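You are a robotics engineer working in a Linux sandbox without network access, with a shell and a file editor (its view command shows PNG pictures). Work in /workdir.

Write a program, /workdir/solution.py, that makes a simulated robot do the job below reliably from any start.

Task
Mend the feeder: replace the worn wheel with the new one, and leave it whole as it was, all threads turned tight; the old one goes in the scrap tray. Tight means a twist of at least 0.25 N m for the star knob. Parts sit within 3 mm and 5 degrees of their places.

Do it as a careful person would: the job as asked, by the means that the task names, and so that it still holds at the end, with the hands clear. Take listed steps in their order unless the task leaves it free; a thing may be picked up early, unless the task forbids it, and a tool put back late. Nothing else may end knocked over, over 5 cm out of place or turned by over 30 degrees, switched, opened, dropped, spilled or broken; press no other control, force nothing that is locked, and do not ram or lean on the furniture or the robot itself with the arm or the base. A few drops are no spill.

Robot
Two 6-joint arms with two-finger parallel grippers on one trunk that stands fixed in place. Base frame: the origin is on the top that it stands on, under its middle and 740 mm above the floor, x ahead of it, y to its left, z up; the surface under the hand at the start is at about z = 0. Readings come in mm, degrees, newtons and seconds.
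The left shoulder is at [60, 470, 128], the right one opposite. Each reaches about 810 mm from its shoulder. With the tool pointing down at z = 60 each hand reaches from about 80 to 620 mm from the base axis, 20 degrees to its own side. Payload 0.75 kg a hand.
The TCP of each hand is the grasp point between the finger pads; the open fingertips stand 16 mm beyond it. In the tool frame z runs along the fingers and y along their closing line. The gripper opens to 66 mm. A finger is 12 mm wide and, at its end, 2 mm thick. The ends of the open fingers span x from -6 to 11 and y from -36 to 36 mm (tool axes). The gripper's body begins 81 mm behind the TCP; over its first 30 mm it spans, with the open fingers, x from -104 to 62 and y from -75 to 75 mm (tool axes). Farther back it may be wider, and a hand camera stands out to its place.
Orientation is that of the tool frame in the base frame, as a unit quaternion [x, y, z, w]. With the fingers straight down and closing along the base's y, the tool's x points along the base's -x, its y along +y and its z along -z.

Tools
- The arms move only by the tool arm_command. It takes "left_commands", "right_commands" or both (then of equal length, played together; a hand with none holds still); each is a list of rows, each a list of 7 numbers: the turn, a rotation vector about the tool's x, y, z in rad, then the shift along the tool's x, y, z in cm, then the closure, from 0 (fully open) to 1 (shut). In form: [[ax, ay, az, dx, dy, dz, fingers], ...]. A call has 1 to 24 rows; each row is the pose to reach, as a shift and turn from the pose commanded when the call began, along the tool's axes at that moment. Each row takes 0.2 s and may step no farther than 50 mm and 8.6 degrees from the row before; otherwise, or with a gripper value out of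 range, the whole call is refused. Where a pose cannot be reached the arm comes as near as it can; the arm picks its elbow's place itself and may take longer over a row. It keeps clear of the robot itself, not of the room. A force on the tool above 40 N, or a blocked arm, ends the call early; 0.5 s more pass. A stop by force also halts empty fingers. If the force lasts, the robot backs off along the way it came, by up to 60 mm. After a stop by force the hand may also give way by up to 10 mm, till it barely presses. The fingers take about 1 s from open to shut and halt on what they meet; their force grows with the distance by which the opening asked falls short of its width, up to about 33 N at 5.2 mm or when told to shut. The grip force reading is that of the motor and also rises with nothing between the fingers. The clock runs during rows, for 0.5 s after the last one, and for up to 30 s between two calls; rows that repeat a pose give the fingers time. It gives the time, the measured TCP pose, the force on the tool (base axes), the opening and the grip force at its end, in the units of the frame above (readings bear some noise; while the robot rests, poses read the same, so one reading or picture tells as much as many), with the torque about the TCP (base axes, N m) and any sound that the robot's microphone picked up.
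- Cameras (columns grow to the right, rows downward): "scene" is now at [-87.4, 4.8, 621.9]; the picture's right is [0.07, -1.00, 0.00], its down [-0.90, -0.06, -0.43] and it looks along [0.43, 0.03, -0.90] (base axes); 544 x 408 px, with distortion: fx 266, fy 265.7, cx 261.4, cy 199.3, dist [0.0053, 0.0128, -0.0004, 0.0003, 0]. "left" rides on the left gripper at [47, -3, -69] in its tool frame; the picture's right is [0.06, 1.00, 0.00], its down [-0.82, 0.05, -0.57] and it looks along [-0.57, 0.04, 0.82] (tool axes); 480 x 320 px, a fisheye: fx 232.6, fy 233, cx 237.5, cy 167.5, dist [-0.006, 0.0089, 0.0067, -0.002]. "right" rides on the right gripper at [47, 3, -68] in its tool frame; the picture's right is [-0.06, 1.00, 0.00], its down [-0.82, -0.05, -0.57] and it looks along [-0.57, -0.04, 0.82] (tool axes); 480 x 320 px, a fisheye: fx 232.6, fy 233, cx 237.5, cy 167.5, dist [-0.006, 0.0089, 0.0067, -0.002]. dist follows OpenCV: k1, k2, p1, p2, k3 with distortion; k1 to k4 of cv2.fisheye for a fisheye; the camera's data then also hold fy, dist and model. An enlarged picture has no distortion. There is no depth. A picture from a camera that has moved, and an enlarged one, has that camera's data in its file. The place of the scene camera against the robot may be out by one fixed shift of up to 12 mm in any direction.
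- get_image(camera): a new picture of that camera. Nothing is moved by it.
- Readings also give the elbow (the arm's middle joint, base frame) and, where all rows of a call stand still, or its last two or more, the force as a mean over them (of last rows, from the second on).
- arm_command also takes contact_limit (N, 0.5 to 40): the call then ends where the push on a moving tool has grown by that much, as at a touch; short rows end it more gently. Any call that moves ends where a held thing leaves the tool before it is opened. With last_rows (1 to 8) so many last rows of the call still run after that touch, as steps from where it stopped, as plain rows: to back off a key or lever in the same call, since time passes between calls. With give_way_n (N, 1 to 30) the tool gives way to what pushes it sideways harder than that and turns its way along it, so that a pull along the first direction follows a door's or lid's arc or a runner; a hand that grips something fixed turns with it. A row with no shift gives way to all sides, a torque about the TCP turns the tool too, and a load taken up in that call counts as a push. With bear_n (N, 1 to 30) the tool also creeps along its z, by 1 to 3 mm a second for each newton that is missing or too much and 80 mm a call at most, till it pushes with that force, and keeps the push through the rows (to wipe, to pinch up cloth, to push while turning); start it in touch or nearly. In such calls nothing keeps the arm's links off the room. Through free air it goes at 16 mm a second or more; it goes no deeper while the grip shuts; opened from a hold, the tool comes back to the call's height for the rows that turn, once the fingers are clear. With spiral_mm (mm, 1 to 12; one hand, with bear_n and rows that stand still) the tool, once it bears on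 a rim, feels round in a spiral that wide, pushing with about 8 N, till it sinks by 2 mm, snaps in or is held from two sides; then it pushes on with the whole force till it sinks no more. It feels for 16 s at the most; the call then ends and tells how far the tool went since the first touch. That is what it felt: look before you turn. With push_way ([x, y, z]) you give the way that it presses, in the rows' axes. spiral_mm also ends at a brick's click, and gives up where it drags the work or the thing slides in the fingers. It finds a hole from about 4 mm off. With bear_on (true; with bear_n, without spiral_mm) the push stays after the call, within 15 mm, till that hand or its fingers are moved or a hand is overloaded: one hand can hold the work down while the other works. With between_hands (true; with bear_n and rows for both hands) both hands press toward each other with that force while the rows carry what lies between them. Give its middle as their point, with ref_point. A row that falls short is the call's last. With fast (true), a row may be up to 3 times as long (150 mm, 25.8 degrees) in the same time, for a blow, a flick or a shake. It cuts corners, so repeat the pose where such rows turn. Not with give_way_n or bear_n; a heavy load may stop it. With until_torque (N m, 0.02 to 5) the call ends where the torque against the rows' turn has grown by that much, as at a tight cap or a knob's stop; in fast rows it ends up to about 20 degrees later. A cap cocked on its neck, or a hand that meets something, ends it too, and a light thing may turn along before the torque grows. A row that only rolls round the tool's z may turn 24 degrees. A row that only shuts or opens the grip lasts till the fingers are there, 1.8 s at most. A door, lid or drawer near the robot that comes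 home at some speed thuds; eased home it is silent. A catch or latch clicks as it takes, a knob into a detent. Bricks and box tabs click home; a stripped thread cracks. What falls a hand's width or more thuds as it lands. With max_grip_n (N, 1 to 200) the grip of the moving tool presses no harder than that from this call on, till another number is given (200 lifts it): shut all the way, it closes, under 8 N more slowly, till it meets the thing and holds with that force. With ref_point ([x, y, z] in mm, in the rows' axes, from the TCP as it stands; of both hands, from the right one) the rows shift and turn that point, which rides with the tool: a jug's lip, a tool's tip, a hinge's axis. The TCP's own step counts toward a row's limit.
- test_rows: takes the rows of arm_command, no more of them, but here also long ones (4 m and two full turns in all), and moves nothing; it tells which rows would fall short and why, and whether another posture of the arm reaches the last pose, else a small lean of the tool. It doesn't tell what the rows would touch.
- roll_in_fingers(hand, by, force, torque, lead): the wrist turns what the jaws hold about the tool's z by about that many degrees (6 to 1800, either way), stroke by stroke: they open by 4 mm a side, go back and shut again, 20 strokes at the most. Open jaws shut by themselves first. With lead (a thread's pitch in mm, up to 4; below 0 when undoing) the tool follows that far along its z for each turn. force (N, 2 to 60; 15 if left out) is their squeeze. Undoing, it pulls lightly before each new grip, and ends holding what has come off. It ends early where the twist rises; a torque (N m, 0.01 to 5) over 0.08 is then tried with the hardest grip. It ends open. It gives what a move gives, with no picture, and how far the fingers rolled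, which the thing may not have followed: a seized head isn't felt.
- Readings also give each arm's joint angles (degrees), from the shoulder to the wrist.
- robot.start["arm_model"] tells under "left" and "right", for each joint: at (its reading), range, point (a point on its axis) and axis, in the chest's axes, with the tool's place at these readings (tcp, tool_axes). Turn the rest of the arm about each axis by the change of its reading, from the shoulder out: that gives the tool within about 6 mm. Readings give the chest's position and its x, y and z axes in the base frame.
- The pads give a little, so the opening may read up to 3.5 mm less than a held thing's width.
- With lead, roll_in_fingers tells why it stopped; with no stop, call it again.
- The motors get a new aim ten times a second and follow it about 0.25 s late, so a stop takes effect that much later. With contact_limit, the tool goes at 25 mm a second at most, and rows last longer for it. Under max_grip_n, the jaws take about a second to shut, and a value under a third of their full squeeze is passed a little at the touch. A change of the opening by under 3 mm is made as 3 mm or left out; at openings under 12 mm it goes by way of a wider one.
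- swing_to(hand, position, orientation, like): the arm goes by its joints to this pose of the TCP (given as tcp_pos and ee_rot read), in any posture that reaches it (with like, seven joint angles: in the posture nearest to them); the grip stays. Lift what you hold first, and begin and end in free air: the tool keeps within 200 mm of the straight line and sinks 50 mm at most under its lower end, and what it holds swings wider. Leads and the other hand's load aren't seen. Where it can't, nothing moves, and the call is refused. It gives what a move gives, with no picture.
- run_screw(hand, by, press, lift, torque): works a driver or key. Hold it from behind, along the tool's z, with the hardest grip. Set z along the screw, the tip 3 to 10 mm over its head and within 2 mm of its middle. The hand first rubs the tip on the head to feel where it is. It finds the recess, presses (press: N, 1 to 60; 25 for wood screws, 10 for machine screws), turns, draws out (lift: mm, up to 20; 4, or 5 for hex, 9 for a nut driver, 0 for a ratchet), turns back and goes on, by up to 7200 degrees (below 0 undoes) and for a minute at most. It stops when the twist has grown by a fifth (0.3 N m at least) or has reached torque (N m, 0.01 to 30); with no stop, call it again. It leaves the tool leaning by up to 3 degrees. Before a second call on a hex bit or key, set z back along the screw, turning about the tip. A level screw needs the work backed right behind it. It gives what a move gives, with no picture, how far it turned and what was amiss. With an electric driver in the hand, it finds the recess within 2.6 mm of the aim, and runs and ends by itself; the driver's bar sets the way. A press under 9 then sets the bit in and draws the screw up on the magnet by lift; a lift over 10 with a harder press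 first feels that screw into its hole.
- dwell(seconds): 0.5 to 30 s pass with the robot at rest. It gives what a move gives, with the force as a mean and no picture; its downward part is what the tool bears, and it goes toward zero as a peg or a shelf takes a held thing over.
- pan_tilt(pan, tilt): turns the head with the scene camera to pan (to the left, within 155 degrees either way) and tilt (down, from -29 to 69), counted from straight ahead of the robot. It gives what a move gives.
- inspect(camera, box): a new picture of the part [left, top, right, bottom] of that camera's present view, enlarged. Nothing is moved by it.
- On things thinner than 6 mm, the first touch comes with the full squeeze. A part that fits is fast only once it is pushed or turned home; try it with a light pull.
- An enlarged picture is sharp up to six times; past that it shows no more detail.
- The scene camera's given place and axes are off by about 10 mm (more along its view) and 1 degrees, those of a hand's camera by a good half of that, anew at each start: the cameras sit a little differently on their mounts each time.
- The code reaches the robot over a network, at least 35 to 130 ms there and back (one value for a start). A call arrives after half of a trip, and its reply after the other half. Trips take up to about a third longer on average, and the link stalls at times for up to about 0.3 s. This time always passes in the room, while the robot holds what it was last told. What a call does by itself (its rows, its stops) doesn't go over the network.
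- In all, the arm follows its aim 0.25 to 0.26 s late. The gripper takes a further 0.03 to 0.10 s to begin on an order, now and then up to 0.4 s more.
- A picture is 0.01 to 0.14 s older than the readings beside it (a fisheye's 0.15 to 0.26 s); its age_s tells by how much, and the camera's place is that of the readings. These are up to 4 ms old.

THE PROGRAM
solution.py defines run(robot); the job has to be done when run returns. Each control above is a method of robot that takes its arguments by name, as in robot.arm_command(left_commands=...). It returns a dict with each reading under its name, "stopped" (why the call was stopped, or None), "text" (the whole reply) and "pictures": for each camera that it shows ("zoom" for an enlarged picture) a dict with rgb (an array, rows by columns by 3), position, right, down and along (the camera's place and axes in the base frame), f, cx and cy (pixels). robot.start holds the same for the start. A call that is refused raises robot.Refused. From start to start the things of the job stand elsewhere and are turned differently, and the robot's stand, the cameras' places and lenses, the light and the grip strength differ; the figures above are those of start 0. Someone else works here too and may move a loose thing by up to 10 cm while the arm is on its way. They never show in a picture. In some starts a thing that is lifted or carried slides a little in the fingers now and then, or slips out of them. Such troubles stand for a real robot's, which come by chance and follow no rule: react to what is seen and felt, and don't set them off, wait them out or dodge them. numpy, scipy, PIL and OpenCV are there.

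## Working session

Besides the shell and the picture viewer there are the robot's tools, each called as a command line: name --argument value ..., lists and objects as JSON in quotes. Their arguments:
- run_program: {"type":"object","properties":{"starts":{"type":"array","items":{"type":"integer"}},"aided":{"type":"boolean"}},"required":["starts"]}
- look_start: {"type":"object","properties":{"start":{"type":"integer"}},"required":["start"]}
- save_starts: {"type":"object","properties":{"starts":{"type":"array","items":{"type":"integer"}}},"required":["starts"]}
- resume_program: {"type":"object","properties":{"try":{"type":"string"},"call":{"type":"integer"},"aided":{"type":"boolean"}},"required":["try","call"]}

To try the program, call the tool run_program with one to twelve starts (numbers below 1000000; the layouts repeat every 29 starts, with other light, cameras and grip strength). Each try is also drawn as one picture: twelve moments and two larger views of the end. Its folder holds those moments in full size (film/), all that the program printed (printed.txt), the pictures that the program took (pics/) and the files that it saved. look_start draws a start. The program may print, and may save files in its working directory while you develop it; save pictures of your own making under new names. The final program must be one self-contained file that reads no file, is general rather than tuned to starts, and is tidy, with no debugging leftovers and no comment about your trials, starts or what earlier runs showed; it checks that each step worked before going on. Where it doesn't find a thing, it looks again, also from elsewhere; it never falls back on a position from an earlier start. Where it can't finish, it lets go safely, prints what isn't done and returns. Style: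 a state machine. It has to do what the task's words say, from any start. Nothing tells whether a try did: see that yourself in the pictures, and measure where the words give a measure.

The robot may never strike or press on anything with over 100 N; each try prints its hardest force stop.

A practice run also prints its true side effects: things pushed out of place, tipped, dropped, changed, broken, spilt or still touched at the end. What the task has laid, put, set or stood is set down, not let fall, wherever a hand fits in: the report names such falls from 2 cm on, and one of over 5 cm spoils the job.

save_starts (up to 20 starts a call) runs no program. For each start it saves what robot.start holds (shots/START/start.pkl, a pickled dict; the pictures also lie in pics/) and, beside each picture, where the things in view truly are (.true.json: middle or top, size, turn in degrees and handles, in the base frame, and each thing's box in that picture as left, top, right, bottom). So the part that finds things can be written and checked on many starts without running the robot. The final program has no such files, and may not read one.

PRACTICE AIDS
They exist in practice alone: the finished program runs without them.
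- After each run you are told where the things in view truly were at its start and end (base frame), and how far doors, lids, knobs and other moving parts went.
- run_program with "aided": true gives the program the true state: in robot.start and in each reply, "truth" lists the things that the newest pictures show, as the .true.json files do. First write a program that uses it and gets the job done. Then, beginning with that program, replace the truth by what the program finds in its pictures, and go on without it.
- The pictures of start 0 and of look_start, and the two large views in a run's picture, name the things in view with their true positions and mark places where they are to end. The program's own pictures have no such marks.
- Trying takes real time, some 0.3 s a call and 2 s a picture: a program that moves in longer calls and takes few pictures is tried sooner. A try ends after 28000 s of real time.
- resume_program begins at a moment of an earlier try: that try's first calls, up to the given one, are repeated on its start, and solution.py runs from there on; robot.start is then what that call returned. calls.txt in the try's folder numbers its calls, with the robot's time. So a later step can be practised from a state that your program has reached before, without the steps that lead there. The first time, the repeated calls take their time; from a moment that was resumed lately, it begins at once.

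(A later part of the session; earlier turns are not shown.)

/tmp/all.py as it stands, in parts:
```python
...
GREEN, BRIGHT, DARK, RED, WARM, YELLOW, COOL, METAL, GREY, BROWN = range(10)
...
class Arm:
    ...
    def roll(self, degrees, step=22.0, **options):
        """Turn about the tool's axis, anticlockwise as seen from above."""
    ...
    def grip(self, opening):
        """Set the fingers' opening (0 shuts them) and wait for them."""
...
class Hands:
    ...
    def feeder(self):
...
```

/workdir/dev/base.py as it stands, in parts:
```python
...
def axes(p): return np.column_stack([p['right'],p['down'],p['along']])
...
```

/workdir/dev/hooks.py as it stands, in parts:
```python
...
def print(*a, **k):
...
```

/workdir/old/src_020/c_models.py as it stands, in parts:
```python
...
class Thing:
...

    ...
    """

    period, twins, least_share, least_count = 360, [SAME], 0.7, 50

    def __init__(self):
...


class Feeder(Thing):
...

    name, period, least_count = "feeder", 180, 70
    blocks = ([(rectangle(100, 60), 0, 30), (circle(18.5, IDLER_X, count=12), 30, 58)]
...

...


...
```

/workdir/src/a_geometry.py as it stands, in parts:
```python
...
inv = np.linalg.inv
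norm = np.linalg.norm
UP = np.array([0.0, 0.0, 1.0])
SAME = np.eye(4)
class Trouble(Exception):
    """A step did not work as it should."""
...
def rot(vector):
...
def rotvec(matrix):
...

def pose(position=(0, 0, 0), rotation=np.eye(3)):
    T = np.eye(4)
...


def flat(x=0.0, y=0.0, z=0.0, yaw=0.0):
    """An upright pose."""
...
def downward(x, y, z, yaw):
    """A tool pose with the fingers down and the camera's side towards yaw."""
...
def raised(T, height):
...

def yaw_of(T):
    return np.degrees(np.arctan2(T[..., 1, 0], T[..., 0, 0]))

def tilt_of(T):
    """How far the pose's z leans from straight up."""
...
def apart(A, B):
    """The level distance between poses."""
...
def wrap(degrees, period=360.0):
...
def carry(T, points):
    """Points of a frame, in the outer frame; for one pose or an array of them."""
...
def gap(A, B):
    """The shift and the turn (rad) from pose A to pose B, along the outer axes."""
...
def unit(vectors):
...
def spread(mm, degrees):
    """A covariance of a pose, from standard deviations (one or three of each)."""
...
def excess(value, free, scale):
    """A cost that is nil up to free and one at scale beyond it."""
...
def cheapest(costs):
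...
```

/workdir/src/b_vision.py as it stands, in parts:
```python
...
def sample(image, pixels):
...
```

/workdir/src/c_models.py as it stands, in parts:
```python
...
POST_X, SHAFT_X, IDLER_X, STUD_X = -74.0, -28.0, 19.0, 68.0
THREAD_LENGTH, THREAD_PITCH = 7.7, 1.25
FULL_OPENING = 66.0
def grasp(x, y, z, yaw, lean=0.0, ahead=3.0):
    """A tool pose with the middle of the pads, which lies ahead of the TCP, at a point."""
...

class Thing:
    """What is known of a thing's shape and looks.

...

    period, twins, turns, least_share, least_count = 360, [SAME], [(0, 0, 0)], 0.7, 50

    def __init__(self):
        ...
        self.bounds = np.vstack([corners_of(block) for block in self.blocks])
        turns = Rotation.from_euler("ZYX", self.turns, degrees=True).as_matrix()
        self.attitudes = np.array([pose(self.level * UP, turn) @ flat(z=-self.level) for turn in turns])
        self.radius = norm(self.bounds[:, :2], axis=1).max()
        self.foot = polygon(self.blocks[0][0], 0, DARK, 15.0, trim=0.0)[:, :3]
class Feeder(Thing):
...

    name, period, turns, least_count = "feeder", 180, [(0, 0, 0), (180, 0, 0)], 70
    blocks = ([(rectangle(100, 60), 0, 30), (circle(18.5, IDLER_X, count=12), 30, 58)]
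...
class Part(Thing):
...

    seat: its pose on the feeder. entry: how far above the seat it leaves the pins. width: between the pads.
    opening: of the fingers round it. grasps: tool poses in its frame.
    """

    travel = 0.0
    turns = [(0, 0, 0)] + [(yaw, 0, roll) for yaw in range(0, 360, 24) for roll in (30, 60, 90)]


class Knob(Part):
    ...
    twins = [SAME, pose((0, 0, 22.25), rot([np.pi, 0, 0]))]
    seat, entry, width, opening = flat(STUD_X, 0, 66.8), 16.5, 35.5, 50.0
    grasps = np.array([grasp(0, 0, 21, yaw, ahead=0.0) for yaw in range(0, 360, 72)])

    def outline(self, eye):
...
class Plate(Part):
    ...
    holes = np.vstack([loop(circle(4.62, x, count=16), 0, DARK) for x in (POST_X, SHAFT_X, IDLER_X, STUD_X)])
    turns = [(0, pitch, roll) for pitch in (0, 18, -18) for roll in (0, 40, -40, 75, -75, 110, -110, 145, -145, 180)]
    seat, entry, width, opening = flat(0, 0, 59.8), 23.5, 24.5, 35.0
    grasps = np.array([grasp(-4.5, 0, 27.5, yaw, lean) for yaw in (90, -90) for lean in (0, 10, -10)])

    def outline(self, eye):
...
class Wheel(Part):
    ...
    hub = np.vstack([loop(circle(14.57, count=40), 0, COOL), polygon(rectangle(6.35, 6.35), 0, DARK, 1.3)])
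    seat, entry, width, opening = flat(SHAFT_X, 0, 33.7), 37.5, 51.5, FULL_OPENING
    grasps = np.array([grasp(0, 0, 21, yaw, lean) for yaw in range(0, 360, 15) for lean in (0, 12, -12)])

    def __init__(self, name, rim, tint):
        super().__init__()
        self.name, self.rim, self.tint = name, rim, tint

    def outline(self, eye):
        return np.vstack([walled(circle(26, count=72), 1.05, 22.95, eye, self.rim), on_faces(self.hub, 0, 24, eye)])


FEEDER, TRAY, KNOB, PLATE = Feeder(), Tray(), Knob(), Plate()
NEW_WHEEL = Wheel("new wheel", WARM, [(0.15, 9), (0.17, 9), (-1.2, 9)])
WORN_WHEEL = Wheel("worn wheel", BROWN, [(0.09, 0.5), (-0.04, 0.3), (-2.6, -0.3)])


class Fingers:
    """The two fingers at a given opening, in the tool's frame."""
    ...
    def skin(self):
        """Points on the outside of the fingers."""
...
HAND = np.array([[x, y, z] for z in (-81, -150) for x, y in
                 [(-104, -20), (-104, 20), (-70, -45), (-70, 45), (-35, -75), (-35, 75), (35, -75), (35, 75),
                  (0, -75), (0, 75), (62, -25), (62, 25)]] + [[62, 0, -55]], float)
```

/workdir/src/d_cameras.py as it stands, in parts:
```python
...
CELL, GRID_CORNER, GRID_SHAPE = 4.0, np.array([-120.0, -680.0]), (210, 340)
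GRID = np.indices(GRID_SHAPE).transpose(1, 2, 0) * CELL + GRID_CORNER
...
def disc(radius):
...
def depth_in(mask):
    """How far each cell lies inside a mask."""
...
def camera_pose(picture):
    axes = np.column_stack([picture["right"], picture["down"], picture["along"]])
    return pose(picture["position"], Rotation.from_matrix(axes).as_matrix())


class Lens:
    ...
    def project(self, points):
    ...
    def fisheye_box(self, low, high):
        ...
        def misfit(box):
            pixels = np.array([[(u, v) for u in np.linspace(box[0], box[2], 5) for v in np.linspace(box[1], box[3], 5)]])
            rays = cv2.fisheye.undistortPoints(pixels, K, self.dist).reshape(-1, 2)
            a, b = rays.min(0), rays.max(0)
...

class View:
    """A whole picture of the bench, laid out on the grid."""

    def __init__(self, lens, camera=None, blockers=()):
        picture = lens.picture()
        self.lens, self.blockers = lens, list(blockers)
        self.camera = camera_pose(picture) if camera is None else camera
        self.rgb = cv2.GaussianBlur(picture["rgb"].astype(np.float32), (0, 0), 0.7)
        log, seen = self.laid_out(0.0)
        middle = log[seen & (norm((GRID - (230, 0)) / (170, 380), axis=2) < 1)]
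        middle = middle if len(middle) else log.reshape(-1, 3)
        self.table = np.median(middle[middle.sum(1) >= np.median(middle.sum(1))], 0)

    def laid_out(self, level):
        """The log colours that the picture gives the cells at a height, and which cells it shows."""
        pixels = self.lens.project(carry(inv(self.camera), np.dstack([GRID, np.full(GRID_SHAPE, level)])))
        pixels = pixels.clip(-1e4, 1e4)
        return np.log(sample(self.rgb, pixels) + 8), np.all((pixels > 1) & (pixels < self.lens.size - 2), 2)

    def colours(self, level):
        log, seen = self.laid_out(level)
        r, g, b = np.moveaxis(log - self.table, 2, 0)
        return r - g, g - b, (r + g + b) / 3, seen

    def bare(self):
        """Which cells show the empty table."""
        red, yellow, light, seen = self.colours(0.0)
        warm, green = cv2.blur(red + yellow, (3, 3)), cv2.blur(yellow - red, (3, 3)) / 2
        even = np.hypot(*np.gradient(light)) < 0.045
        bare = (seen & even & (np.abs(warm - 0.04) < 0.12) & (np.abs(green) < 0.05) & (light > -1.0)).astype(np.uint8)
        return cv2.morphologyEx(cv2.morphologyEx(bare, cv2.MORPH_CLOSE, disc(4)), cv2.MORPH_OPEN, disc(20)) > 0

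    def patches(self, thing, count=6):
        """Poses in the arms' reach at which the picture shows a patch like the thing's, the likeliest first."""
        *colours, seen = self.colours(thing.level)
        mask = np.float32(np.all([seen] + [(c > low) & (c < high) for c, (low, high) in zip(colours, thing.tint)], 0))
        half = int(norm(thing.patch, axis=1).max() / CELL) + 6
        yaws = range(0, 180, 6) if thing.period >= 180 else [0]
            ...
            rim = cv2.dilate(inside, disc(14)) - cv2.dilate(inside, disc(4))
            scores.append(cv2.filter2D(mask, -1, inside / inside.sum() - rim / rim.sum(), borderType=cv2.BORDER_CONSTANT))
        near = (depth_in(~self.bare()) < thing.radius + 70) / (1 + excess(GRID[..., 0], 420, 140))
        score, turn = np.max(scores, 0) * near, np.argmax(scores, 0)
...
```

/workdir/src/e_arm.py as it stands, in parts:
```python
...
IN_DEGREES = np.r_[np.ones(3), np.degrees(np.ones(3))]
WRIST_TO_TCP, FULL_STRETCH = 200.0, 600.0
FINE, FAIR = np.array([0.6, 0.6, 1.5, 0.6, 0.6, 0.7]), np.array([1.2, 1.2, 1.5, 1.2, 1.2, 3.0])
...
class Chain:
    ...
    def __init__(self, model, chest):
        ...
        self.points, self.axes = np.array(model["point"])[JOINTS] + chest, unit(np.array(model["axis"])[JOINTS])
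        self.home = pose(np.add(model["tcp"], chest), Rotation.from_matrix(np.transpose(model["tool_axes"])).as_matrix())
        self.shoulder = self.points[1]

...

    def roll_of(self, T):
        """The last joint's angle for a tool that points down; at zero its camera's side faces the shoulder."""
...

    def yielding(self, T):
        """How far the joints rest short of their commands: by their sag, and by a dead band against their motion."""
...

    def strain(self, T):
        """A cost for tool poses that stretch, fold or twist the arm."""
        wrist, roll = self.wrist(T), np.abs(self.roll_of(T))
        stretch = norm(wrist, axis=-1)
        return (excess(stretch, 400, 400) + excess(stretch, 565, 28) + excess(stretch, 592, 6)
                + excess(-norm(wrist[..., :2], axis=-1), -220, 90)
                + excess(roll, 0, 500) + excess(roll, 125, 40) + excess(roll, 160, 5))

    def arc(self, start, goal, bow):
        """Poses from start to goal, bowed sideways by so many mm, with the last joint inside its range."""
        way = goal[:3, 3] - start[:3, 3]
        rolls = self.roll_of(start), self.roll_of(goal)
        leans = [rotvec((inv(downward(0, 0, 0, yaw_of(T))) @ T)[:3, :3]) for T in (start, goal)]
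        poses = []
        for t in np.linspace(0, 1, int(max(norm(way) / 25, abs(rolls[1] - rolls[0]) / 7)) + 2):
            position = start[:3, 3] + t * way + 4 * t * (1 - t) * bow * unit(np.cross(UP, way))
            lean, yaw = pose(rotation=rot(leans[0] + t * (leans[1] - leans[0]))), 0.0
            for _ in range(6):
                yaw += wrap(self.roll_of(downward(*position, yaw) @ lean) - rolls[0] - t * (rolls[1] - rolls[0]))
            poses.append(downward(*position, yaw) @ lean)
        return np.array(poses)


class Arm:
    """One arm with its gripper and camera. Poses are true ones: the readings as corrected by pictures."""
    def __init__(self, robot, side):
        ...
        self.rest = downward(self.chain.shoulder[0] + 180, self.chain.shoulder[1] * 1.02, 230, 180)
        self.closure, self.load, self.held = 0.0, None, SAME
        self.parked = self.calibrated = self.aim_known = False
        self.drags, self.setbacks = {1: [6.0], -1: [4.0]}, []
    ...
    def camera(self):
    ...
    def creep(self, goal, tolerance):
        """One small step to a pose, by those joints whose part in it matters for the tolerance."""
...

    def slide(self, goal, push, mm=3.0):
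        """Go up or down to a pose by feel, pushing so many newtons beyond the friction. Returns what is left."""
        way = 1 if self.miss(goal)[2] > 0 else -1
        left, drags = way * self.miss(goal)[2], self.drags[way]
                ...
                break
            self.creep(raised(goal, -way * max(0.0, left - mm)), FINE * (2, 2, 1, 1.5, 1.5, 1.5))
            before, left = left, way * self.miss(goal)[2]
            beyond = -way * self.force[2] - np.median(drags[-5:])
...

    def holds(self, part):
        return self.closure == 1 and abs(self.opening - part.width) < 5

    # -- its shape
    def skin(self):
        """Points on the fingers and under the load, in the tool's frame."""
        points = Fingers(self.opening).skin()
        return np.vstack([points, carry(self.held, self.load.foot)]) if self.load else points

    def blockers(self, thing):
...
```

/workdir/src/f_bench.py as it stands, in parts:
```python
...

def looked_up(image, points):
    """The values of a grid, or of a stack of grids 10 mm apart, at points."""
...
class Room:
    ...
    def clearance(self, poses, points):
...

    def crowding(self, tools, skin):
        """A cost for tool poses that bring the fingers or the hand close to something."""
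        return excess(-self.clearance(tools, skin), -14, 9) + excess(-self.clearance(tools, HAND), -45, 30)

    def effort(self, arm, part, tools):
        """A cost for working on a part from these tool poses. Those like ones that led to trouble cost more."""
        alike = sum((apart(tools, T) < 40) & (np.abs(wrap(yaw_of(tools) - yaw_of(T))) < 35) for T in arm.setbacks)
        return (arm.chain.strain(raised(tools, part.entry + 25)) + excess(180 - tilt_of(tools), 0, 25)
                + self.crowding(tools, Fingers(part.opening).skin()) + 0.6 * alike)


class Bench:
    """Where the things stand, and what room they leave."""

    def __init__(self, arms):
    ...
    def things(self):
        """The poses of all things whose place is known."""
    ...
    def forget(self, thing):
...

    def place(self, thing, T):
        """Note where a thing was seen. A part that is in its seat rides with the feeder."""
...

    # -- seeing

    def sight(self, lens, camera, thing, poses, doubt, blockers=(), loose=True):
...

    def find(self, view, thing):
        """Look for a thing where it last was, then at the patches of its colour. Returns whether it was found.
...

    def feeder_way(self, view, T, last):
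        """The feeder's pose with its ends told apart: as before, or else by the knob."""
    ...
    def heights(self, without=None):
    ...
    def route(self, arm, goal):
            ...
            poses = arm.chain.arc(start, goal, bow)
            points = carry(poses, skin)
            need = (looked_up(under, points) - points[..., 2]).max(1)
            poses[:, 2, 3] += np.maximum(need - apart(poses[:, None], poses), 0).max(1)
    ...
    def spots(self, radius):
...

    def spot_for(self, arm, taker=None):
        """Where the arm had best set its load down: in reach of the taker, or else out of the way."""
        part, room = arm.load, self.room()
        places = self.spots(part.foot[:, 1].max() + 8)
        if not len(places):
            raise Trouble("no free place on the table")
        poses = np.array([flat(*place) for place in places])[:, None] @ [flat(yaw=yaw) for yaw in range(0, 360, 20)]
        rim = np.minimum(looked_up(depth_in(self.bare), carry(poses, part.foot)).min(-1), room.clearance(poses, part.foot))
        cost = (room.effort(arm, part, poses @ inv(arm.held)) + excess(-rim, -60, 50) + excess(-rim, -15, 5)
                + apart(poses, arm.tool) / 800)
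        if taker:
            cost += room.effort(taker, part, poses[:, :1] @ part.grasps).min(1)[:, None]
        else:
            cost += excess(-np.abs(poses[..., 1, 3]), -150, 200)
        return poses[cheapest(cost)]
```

```bash
cd /workdir; cp -r src old/src_wip1; python3 - <<'E'
import re
def sub(f, a, b, n=1):
    s=open(f).read(); assert s.count(a)>=1, (f,a); assert n!=1 or s.count(a)==1, (f,a,s.count(a)); open(f,'w').write(s.replace(a,b))
f='src/a_geometry.py'
sub(f,'''def yaw_of(T):''','''def backed(tool, distance):
    """A tool pose drawn back along its fingers."""
    return tool @ flat(z=-distance)


def yaw_of(T):''')
f='src/c_models.py'
sub(f,'''class Thing:
''','''def turnings(middle, angles):
    """Poses that turn a thing about its middle, by yaw, pitch and roll."""
    return np.array([pose(middle, turn) @ pose(np.negative(middle))
                     for turn in Rotation.from_euler("ZYX", angles, degrees=True).as_matrix()])


def all_round(middle, angles):
    """Grasps from all sides, with the closing line through a point and turned by each yaw, pitch and roll."""
    grasps = [backed(grasp(*middle, 0, lean), 8.0) for lean in range(0, 360, 10)]
    return (turnings(middle, angles)[:, None] @ grasps).reshape(-1, 4, 4)


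class Thing:
''')
sub(f,'''    period, twins, turns, least_share, least_count = 360, [SAME], [(0, 0, 0)], 0.7, 50
''','''    period, twins, least_share, least_count = 360, [SAME], 0.7, 50
''')
sub(f,'''        turns = Rotation.from_euler("ZYX", self.turns, degrees=True).as_matrix()
        self.attitudes = np.array([pose(self.level * UP, turn) @ flat(z=-self.level) for turn in turns])
''','')
sub(f,'''    name, period, turns, least_count = "feeder", 180, [(0, 0, 0), (180, 0, 0)], 70''','''    name, period, least_count = "feeder", 180, 70''')
sub(f,'''    seat: its pose on the feeder. entry: how far above the seat it leaves the pins. width: between the pads.
    opening: of the fingers round it. grasps: tool poses in its frame.
    """

    travel = 0.0
    turns = [(0, 0, 0)] + [(yaw, 0, roll) for yaw in range(0, 360, 24) for roll in (30, 60, 90)]
''','''    seat: its pose on the feeder. thread: how far it rises there before it is free. entry: how far above the seat
    it leaves the pins. size: of what the pads grip. opening: of the fingers round it. grasps: tool poses in its
    frame. tumbles: how it may lie after a fall. odd_grasps: tool poses for taking it up from there.
    """

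    thread = 0.0
    tumbles = turnings((0, 0, 12), [(0, 0, 0)] + [(yaw, 0, roll) for yaw in range(0, 360, 24) for roll in (30, 60, 90)])

    def width(self, grasp):
        return norm(grasp[:3, 1] * self.size)

    def slant(self, T):
        """How far a pose is from one in which the part would settle the right way up."""
        return tilt_of(T)
''')
sub(f,'''    seat, entry, width, opening = flat(STUD_X, 0, 66.8), 16.5, 35.5, 50.0
    grasps = np.array([grasp(0, 0, 21, yaw, ahead=0.0) for yaw in range(0, 360, 72)])
''','''    seat, thread, entry, size, opening = flat(STUD_X, 0, 66.8), THREAD_LENGTH, 16.5, (35.5, 35.5, 19.0), 50.0
    grasps = np.array([grasp(0, 0, 21, yaw, ahead=0.0) for yaw in range(0, 360, 72)])
    odd_grasps = all_round((0, 0, 12), [(yaw, 0, 0) for yaw in range(0, 360, 18)] + [(0, 0, 90), (0, 0, -90)])
''')
sub(f,'''    turns = [(0, pitch, roll) for pitch in (0, 18, -18) for roll in (0, 40, -40, 75, -75, 110, -110, 145, -145, 180)]
    seat, entry, width, opening = flat(0, 0, 59.8), 23.5, 24.5, 35.0
    grasps = np.array([grasp(-4.5, 0, 27.5, yaw, lean) for yaw in (90, -90) for lean in (0, 10, -10)])
''','''    seat, entry, size, opening = flat(0, 0, 59.8), 23.5, (24.5, 15.7, 18.0), 35.0
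    grasps = np.array([grasp(-4.5, 0, 27.5, yaw, lean) for yaw in (90, -90) for lean in (0, 10, -10)])
    tumbles = turnings((0, 0, 7), [(0, pitch, roll) for pitch in (0, 18, -18) for roll in range(0, 360, 36)])
    odd_grasps = all_round((-4.5, 0, 20), [(90, 0, 0), (-90, 0, 0)])
    odd_grasps = odd_grasps[tilt_of(odd_grasps) > 95]
''')
sub(f,'''    seat, entry, width, opening = flat(SHAFT_X, 0, 33.7), 37.5, 51.5, FULL_OPENING
    grasps = np.array([grasp(0, 0, 21, yaw, lean) for yaw in range(0, 360, 15) for lean in (0, 12, -12)])
''','''    seat, entry, size, opening = flat(SHAFT_X, 0, 33.7), 37.5, (51.5, 51.5, 24.0), FULL_OPENING
    grasps = np.array([grasp(0, 0, 21, yaw, lean) for yaw in range(0, 360, 15) for lean in (0, 12, -12)])
    odd_grasps = all_round((0, 0, 12), [(yaw, 0, 0) for yaw in range(0, 360, 15)] + [(0, 0, 90), (0, 0, -90)])
''')
E
python3 - <<'E'
import pickle,glob
for d in sorted(glob.glob('/workdir/runs/021_start*')):
    for k,s in enumerate(pickle.load(open(d+'/shots.pkl','rb'))): print(d[-7:],k,s['name'],s['truth']['centre'],s['truth'].get('tilt'),s['truth'].get('yaw'))
E
tail -30 runs/021_start9/printed.txt | cut -c1-200; ls runs/021_start9
```

```text
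_start0 0 star knob [175.0, -132.0, 18.0] 90 -84.0
_start0 1 new wheel [248.0, -92.0, 26.0] 90 -99.0
_start0 2 worn wheel [121.0, 139.0, 26.0] 90 -171.0
_start1 0 new wheel [318.0, -66.0, 56.0] 90 148.0
_start1 1 bridge plate [175.0, 35.0, 13.0] 114 -112.0
_start1 2 star knob [318.0, -102.0, 40.0] 180 -117.0
_start2 0 star knob [79.0, -271.0, 18.0] 90 85.0
_start2 1 new wheel [198.0, -60.0, 56.0] 90 -15.0
_start2 2 bridge plate [272.0, -121.0, 44.0] 108 93.0
_start3 0 bridge plate [232.0, -87.0, 43.0] 110 -70.0
_start3 1 worn wheel [170.0, -42.0, 46.0] 0 -68.0
_start3 2 new wheel [136.0, -201.0, 23.0] 29 79.0
_start3 3 star knob [162.0, -215.0, 13.0] 27 -55.0
_start6 0 star knob [145.0, -112.0, 40.0] 180 -99.0
_start6 1 worn wheel [164.0, 8.0, 46.0] 0 -106.0
_start9 0 bridge plate [167.0, 87.0, 68.0] 14 -115.0
_start9 1 worn wheel [208.0, 75.0, 46.0] 0 -122.0
_start9 2 new wheel [235.0, -28.0, 26.0] 90 -122.0
_start9 3 star knob [135.0, -71.0, 18.0] 90 75.0
trouble the star knob is not where it was
DROP bridge plate from [176.  40. 101.]
FALLEN bridge plate [167.0, 87.0, 68.0] [172.0, 32.0, 26.0]
trouble the feeder is not where it was
FALLEN worn wheel [208.0, 75.0, 46.0] [52.0, 52.0, 24.0]
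DROP new wheel from [195.  -5. 101.]
FALLEN new wheel [235.0, -28.0, 26.0] [52.0, 52.0, 24.0]
DROP star knob from [139. -17. 101.]
DROP star knob from [129. -63. 101.]
DROP star knob from [128. -96.  49.]
DROP star knob from [139. -17. 101.]
DROP star knob from [140. -39. 101.]
DROP star knob from [115. -73.  80.]
DROP star knob from [139. -17.  99.]
DROP star knob from [118. -43. 101.]
DROP star knob from [139. -17.  99.]
FALLEN star knob [135.0, -71.0, 18.0] [38.0, 38.0, 20.0]
calls.txt
film
film.png
fits.pkl
pics
printed.txt
shots.pkl
solution.py
trace.txt
```

```bash
cd /workdir; cat > dev/ed.py <<'E'
def sub(f, a, b, n=1):
    f='/workdir/'+f; s=open(f).read(); assert s.count(a)>=1, (f,a); assert n!=1 or s.count(a)==1, (f,a,s.count(a)); open(f,'w').write(s.replace(a,b))
def between(f, a, z, b):
    f='/workdir/'+f; s=open(f).read(); assert s.count(a)==1,(f,a,s.count(a)); i=s.index(a); j=s.index(z,i+1) if z else len(s); open(f,'w').write(s[:i]+b+s[j:])
E
python3 - <<'E'
exec(open('/workdir/dev/ed.py').read())
f='src/c_models.py'
sub(f,'''        self.name, self.rim, self.tint = name, rim, tint
''','''        self.name, self.rim, self.tint = name, rim, tint

    def slant(self, T):
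        return np.minimum(tilt_of(T), 180 - tilt_of(T))
''')
sub(f,'''WORN_WHEEL = Wheel("worn wheel", BROWN, [(0.09, 0.5), (-0.04, 0.3), (-2.6, -0.3)])
''','''WORN_WHEEL = Wheel("worn wheel", BROWN, [(0.09, 0.5), (-0.04, 0.3), (-2.6, -0.3)])
THINGS = [FEEDER, TRAY, NEW_WHEEL, WORN_WHEEL, PLATE, KNOB]
''')
f='src/d_cameras.py'
between(f,'class View:','    def bare(self):','''class View:
    """A whole picture of the bench, laid out on the grid. An earlier picture from the same place shows changes."""

    def __init__(self, lens, camera=None, blockers=(), earlier=None):
        picture = lens.picture()
        self.lens, self.blockers = lens, list(blockers)
        self.camera = camera_pose(picture) if camera is None else camera
        self.log = np.log(cv2.GaussianBlur(picture["rgb"].astype(np.float32), (0, 0), 0.7) + 8)
        self.change = norm(self.log - (self.log if earlier is None else earlier), axis=2)
        log, seen = self.laid_out(self.log, 0.0)
        middle = log[seen & (norm((GRID - (230, 0)) / (170, 380), axis=2) < 1)]
        middle = middle if len(middle) else log.reshape(-1, 3)
        self.table = np.median(middle[middle.sum(1) >= np.median(middle.sum(1))], 0)

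    def laid_out(self, image, level):
        """The values that an image from this camera gives the cells at a height, and which cells it shows."""
        pixels = self.lens.project(carry(inv(self.camera), np.dstack([GRID, np.full(GRID_SHAPE, level)])))
        pixels = pixels.clip(-1e4, 1e4)
        return sample(image, pixels), np.all((pixels > 1) & (pixels < self.lens.size - 2), 2)

    def colours(self, level):
        log, seen = self.laid_out(self.log, level)
        r, g, b = np.moveaxis(log - self.table, 2, 0)
        return r - g, g - b, (r + g + b) / 3, seen

    def tinted(self, thing):
        """Which cells have a thing's colour."""
        *colours, seen = self.colours(thing.level)
        return np.all([seen] + [(c > low) & (c < high) for c, (low, high) in zip(colours, thing.tint)], 0)

    def changed(self, thing):
        """Which cells, at a thing's height, show something that was not there earlier."""
        change, seen = self.laid_out(self.change, thing.level)
        return seen & (change > 0.25) & ~self.bare()

''')
between(f,'    def patches(self','        half = int','''    def patches(self, thing, mask, count):
        """Poses in the arms' reach at which a mask shows a patch like the thing's, the likeliest first."""
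''')
sub(f,'''            scores.append(cv2.filter2D(mask, -1, inside / inside.sum() - rim / rim.sum(), borderType=cv2.BORDER_CONSTANT))
''','''            kernel = inside / inside.sum() - rim / rim.sum()
            scores.append(cv2.filter2D(np.float32(mask), -1, kernel, borderType=cv2.BORDER_CONSTANT))
''')
sub(f,'''            pixels = np.array([[(u, v) for u in np.linspace(box[0], box[2], 5) for v in np.linspace(box[1], box[3], 5)]])
''','''            pixels = np.array([[(u, v) for u in np.linspace(*box[::2], 5) for v in np.linspace(*box[1::2], 5)]])
''')
f='src/e_arm.py'
sub(f,'''WRIST_TO_TCP, FULL_STRETCH = 200.0, 600.0''','''WRIST_TO_TCP, LINK, FULL_STRETCH = 200.0, 303.0, 600.0''')
sub(f,'''        self.home = pose(np.add(model["tcp"], chest), Rotation.from_matrix(np.transpose(model["tool_axes"])).as_matrix())
''','''        self.home = pose(np.add(model["tcp"], chest), squared(np.transpose(model["tool_axes"])))
''')
between(f,'    def roll_of(self','    def yielding','''    def forearm(self, T):
        """The forearm's direction, along the tool's axes."""
        wrist = self.wrist(T)
        along, cosine = unit(wrist), np.minimum(norm(wrist, axis=-1, keepdims=True) / (2 * LINK), 1)
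        forearm = cosine * along - np.sqrt(1 - cosine ** 2) * unit(UP - along * along[..., 2:])
        return np.einsum("...ij,...i->...j", T[..., :3, :3], forearm)

    def roll_of(self, T):
        """The last joint's angle; at zero the camera's side of the tool faces the elbow."""
        forearm = self.forearm(T)
        return np.degrees(np.arctan2(forearm[..., 1], -forearm[..., 0]))

    def bearing(self, position):
        """The yaw of the way from a point to the shoulder."""
        return np.degrees(np.arctan2(*(self.shoulder - position)[1::-1]))

''')
between(f,'    def strain(self','class Arm:','''    def strain(self, T):
        """A cost for tool poses that stretch, fold, bend or twist the arm."""
        wrist, roll = self.wrist(T), np.abs(self.roll_of(T))
        stretch, bend = norm(wrist, axis=-1), np.degrees(np.arccos(self.forearm(T)[..., 2].clip(-1, 1)))
        return (excess(stretch, 400, 400) + excess(stretch, 565, 28) + excess(stretch, 592, 6)
                + excess(-norm(wrist[..., :2], axis=-1), -220, 90) + excess(np.abs(bend - 75), 42, 4)
                + excess(roll, 0, 500) + excess(roll, 125, 40) + excess(roll, 160, 5))

    def arc(self, start, goal, bow):
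        """Poses from start to goal, bowed sideways by so many mm, with the last joint inside its range."""
        way = goal[:3, 3] - start[:3, 3]
        ends = np.array([np.r_[rotvec((inv(downward(0, 0, 0, yaw_of(T))) @ T)[:3, :3]),
                               np.radians(roll + wrap(self.bearing(T[:3, 3]) - yaw_of(T) - roll))]
                         for T in (start, goal) for roll in [self.roll_of(T)]])
        poses = []
        for t in np.linspace(0, 1, int(max(norm(way) / 25, np.degrees(norm(ends[1] - ends[0])) / 7)) + 2):
            position = start[:3, 3] + t * way + 4 * t * (1 - t) * bow * unit(np.cross(UP, way))
            *lean, turn = ends[0] + t * (ends[1] - ends[0])
            poses.append(downward(*position, self.bearing(position) - np.degrees(turn)) @ pose(rotation=rot(lean)))
        return np.array(poses)


''')
sub(f,'''    def slide(self, goal, push, mm=3.0):
        """Go up or down to a pose by feel, pushing so many newtons beyond the friction. Returns what is left."""
''','''    def slide(self, goal, push, mm=3.0, axis=UP):
        """Go up or down along an axis to a pose by feel, pushing so many newtons beyond the friction.

        Returns the height that is left.
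        """
''')
sub(f,'''            self.creep(raised(goal, -way * max(0.0, left - mm)), FINE * (2, 2, 1, 1.5, 1.5, 1.5))
''','''            self.creep(pose(-way * max(0.0, left - mm) * axis / axis[2]) @ goal, FINE * (2, 2, 1, 1.5, 1.5, 1.5))
''')
sub(f,'''    def holds(self, part):
        return self.closure == 1 and abs(self.opening - part.width) < 5
''','''    def shut(self, width):
        """Shut the fingers. Returns whether they hold something of this width."""
        self.width = width
        self.grip(0)
        return self.holding

    @property
    def holding(self):
        return self.closure == 1 and abs(self.opening - self.width) < 5
''')
sub(f,'''        self.closure, self.load, self.held = 0.0, None, SAME
''','''        self.closure, self.width, self.load, self.held = 0.0, 0.0, None, SAME
''')
sub(f,'''        """Points on the fingers and under the load, in the tool's frame."""
        points = Fingers(self.opening).skin()
        return np.vstack([points, carry(self.held, self.load.foot)]) if self.load else points
''','''        """Points on the fingers and on the load, in the tool's frame."""
        points = Fingers(self.opening).skin()
        return np.vstack([points, carry(self.held, np.r_[self.load.foot, self.load.bounds])]) if self.load else points

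    def stances(self):
        """Poses in which the load can be rested at the origin: upright, or else as the hand's leans leave it."""
        if tilt_of(self.held) > 155:
            return SAME[None]
        poses = [pose(rotation=(grasp(0, 0, 0, 0, lean) @ self.held)[:3, :3]) for lean in range(-48, 49, 8)]
        return np.array([raised(T, -carry(T, self.load.bounds)[:, 2].min()) for T in poses])
''')
f='src/a_geometry.py'
sub(f,'''def pose(position''','''def squared(matrix):
    """The rotation nearest to a matrix."""
    return Rotation.from_matrix(matrix).as_matrix()


def pose(position''')
f='src/d_cameras.py'
sub(f,'''    axes = np.column_stack([picture["right"], picture["down"], picture["along"]])
    return pose(picture["position"], Rotation.from_matrix(axes).as_matrix())
''','''    return pose(picture["position"], squared(np.column_stack([picture["right"], picture["down"], picture["along"]])))
''')

f='src/f_bench.py'
between(f,'    def crowding(self','class Bench:','''    def crowding(self, tools, skin):
        """A cost for tool poses that bring the fingers or the hand close to something, or to the table."""
        return sum(excess(-looked_up(self.free, points).min(-1), -aside, scale)
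                   + excess(-points[..., 2].min(-1), -above, scale / 5)
                   for points, aside, above, scale in ((carry(tools, skin), 14, 2, 9), (carry(tools, HAND), 45, 25, 30)))

    def effort(self, arm, part, tools):
        """A cost for working on a part from these tool poses. Those like ones that led to trouble cost more."""
        alike = sum((apart(tools, T) < 40) & (np.abs(wrap(yaw_of(tools) - yaw_of(T))) < 35) for T in arm.setbacks)
        return (arm.chain.strain(raised(tools, part.entry + 25)) + excess(180 - tilt_of(tools), 0, 25)
                + self.crowding(tools, Fingers(part.opening).skin()) + 0.6 * alike)


''')
between(f,'    def place(self','    # -- seeing','''    def loosen(self, part):
        """Note that a part may have left its seat."""
        self.poses[part] = self.things()[part]
        self.seated.discard(part)

    def seat(self, part):
        self.forget(part)
        self.seated.add(part)

    def in_tray(self, T):
        return TRAY in self.poses and np.all(np.abs((inv(self.poses[TRAY]) @ T)[:2, 3]) < (75, 60))

    def floor(self, thing, T):
        return TRAY.floor if isinstance(thing, Part) and self.in_tray(T) else 0.0

    def stands(self, thing, T):
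        """Whether a pose, as seen, is an upright one on the table or in the tray."""
        off = np.abs(carry(T, thing.foot)[:, 2] - self.floor(thing, T)).max()
        return tilt_of(T) < 10 and off < (15 if isinstance(thing, Part) else 50)

    def scrapped(self):
        """Whether the worn wheel lies on the tray's floor."""
        T = self.poses.get(WORN_WHEEL)
        return T is not None and self.in_tray(T @ flat(z=12)) and carry(T, WORN_WHEEL.bounds)[:, 2].min() < 18

    def astray(self):
        """The parts that have to be picked up from where they fell, the highest first."""
        parts = [thing for thing, T in self.poses.items() if isinstance(thing, Part) and not self.stands(thing, T)
                 and not (thing is WORN_WHEEL and self.scrapped())]
        return sorted(parts, key=lambda part: -self.poses[part][2, 3])

''')
between(f,'    def find(self','    def feeder_way','''    def guesses(self, view, thing):
        """Sets of poses to try for a thing, with their covariance: where it was, upright elsewhere, and fallen."""
        last, eye = self.poses.get(thing), view.camera[:3, 3]
        stood = last is not None and self.stands(thing, last)
        if last is not None:
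            yield [last], spread(10, (1, 1, 5) if stood else 6)
        patches = view.patches(thing, view.tinted(thing), 6)
        for T in patches:
            yield ([T, T @ flat(yaw=180)] if thing is FEEDER else [T],
                   spread((10, 10, 12), (1, 1, 4 if thing.period >= 180 else 180)))
        if isinstance(thing, Part) and not stood:
            for T in view.patches(thing, view.changed(thing), 3) + patches[:3]:
                perched = pose((eye - T[:3, 3]) * 40 / eye[2]) @ T
                T = perched if looked_up(cv2.dilate(self.heights(thing), disc(16)), perched[:3, 3]) > 0 else T
                yield T @ thing.tumbles, spread((10, 10, 25), np.degrees(7 / thing.radius))

    def find(self, view, thing):
        """Look for a thing in a view. Returns whether it was found. The feeder also sets the view's camera right."""
        eye = view.camera[:3, 3]
        others = [P for other, P in self.things().items() if other is not thing and isinstance(other, Part)]
        for poses, doubt in self.guesses(view, thing):
            fit = self.sight(view.lens, view.camera, thing, poses, doubt, view.blockers)
            found = view.camera @ fit.T
            if not fit.good or isinstance(thing, Part) and any(norm(gap(found, P)[:3]) < 12 for P in others):
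                continue
            if self.stands(thing, found):
                ray = found[:3, 3] - eye
                found = flat(*(eye + ray * (self.floor(thing, found) - eye[2]) / ray[2]), yaw_of(found))
            elif not isinstance(thing, Part) or not -20 < carry(found, thing.bounds)[:, 2].min() < 90:
                continue
            if thing is FEEDER:
                view.camera = found @ inv(fit.T)
                found = self.feeder_way(view, found, self.poses.get(FEEDER))
            self.poses[thing] = found
            return True
        return False

''')
sub(f,'''            points = carry(poses, skin)
''','''            points = carry(poses, np.r_[skin, HAND])
''')
between(f,'    def spot_for(self',None,'''    def spot_for(self, arm, taker=None):
        """Where the arm had best set its load down: in reach of the taker, or else out of the way."""
        part, room = arm.load, self.room()
        places = self.spots(part.foot[:, 1].max() + 8)
        if not len(places):
            raise Trouble("no free place on the table")
        stances = np.concatenate([flat(yaw=yaw) @ arm.stances() for yaw in range(0, 360, 20)])
        poses = np.array([flat(*place) for place in places])[:, None] @ stances
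        rim = np.minimum(looked_up(depth_in(self.bare), carry(poses, part.foot)).min(-1),
                         room.clearance(poses, part.foot))
        cost = (room.effort(arm, part, poses @ inv(arm.held)) + excess(-rim, -60, 50) + excess(-rim, -15, 5)
                + apart(poses, arm.tool) / 800 + part.slant(stances) / SLANT_A_COST)
        if taker:
            cost += room.effort(taker, part, poses[:, :1] @ part.grasps).min(1)[:, None]
        else:
            cost += excess(-np.abs(poses[..., 1, 3]), -150, 200)
        return poses[cheapest(cost)]
''')
sub(f,'''def looked_up(''','''SLANT_A_COST = 8.0  # degrees that a fallen part is left from upright, for each unit of cost


def looked_up(''')
E
```

```text
(no output)
```

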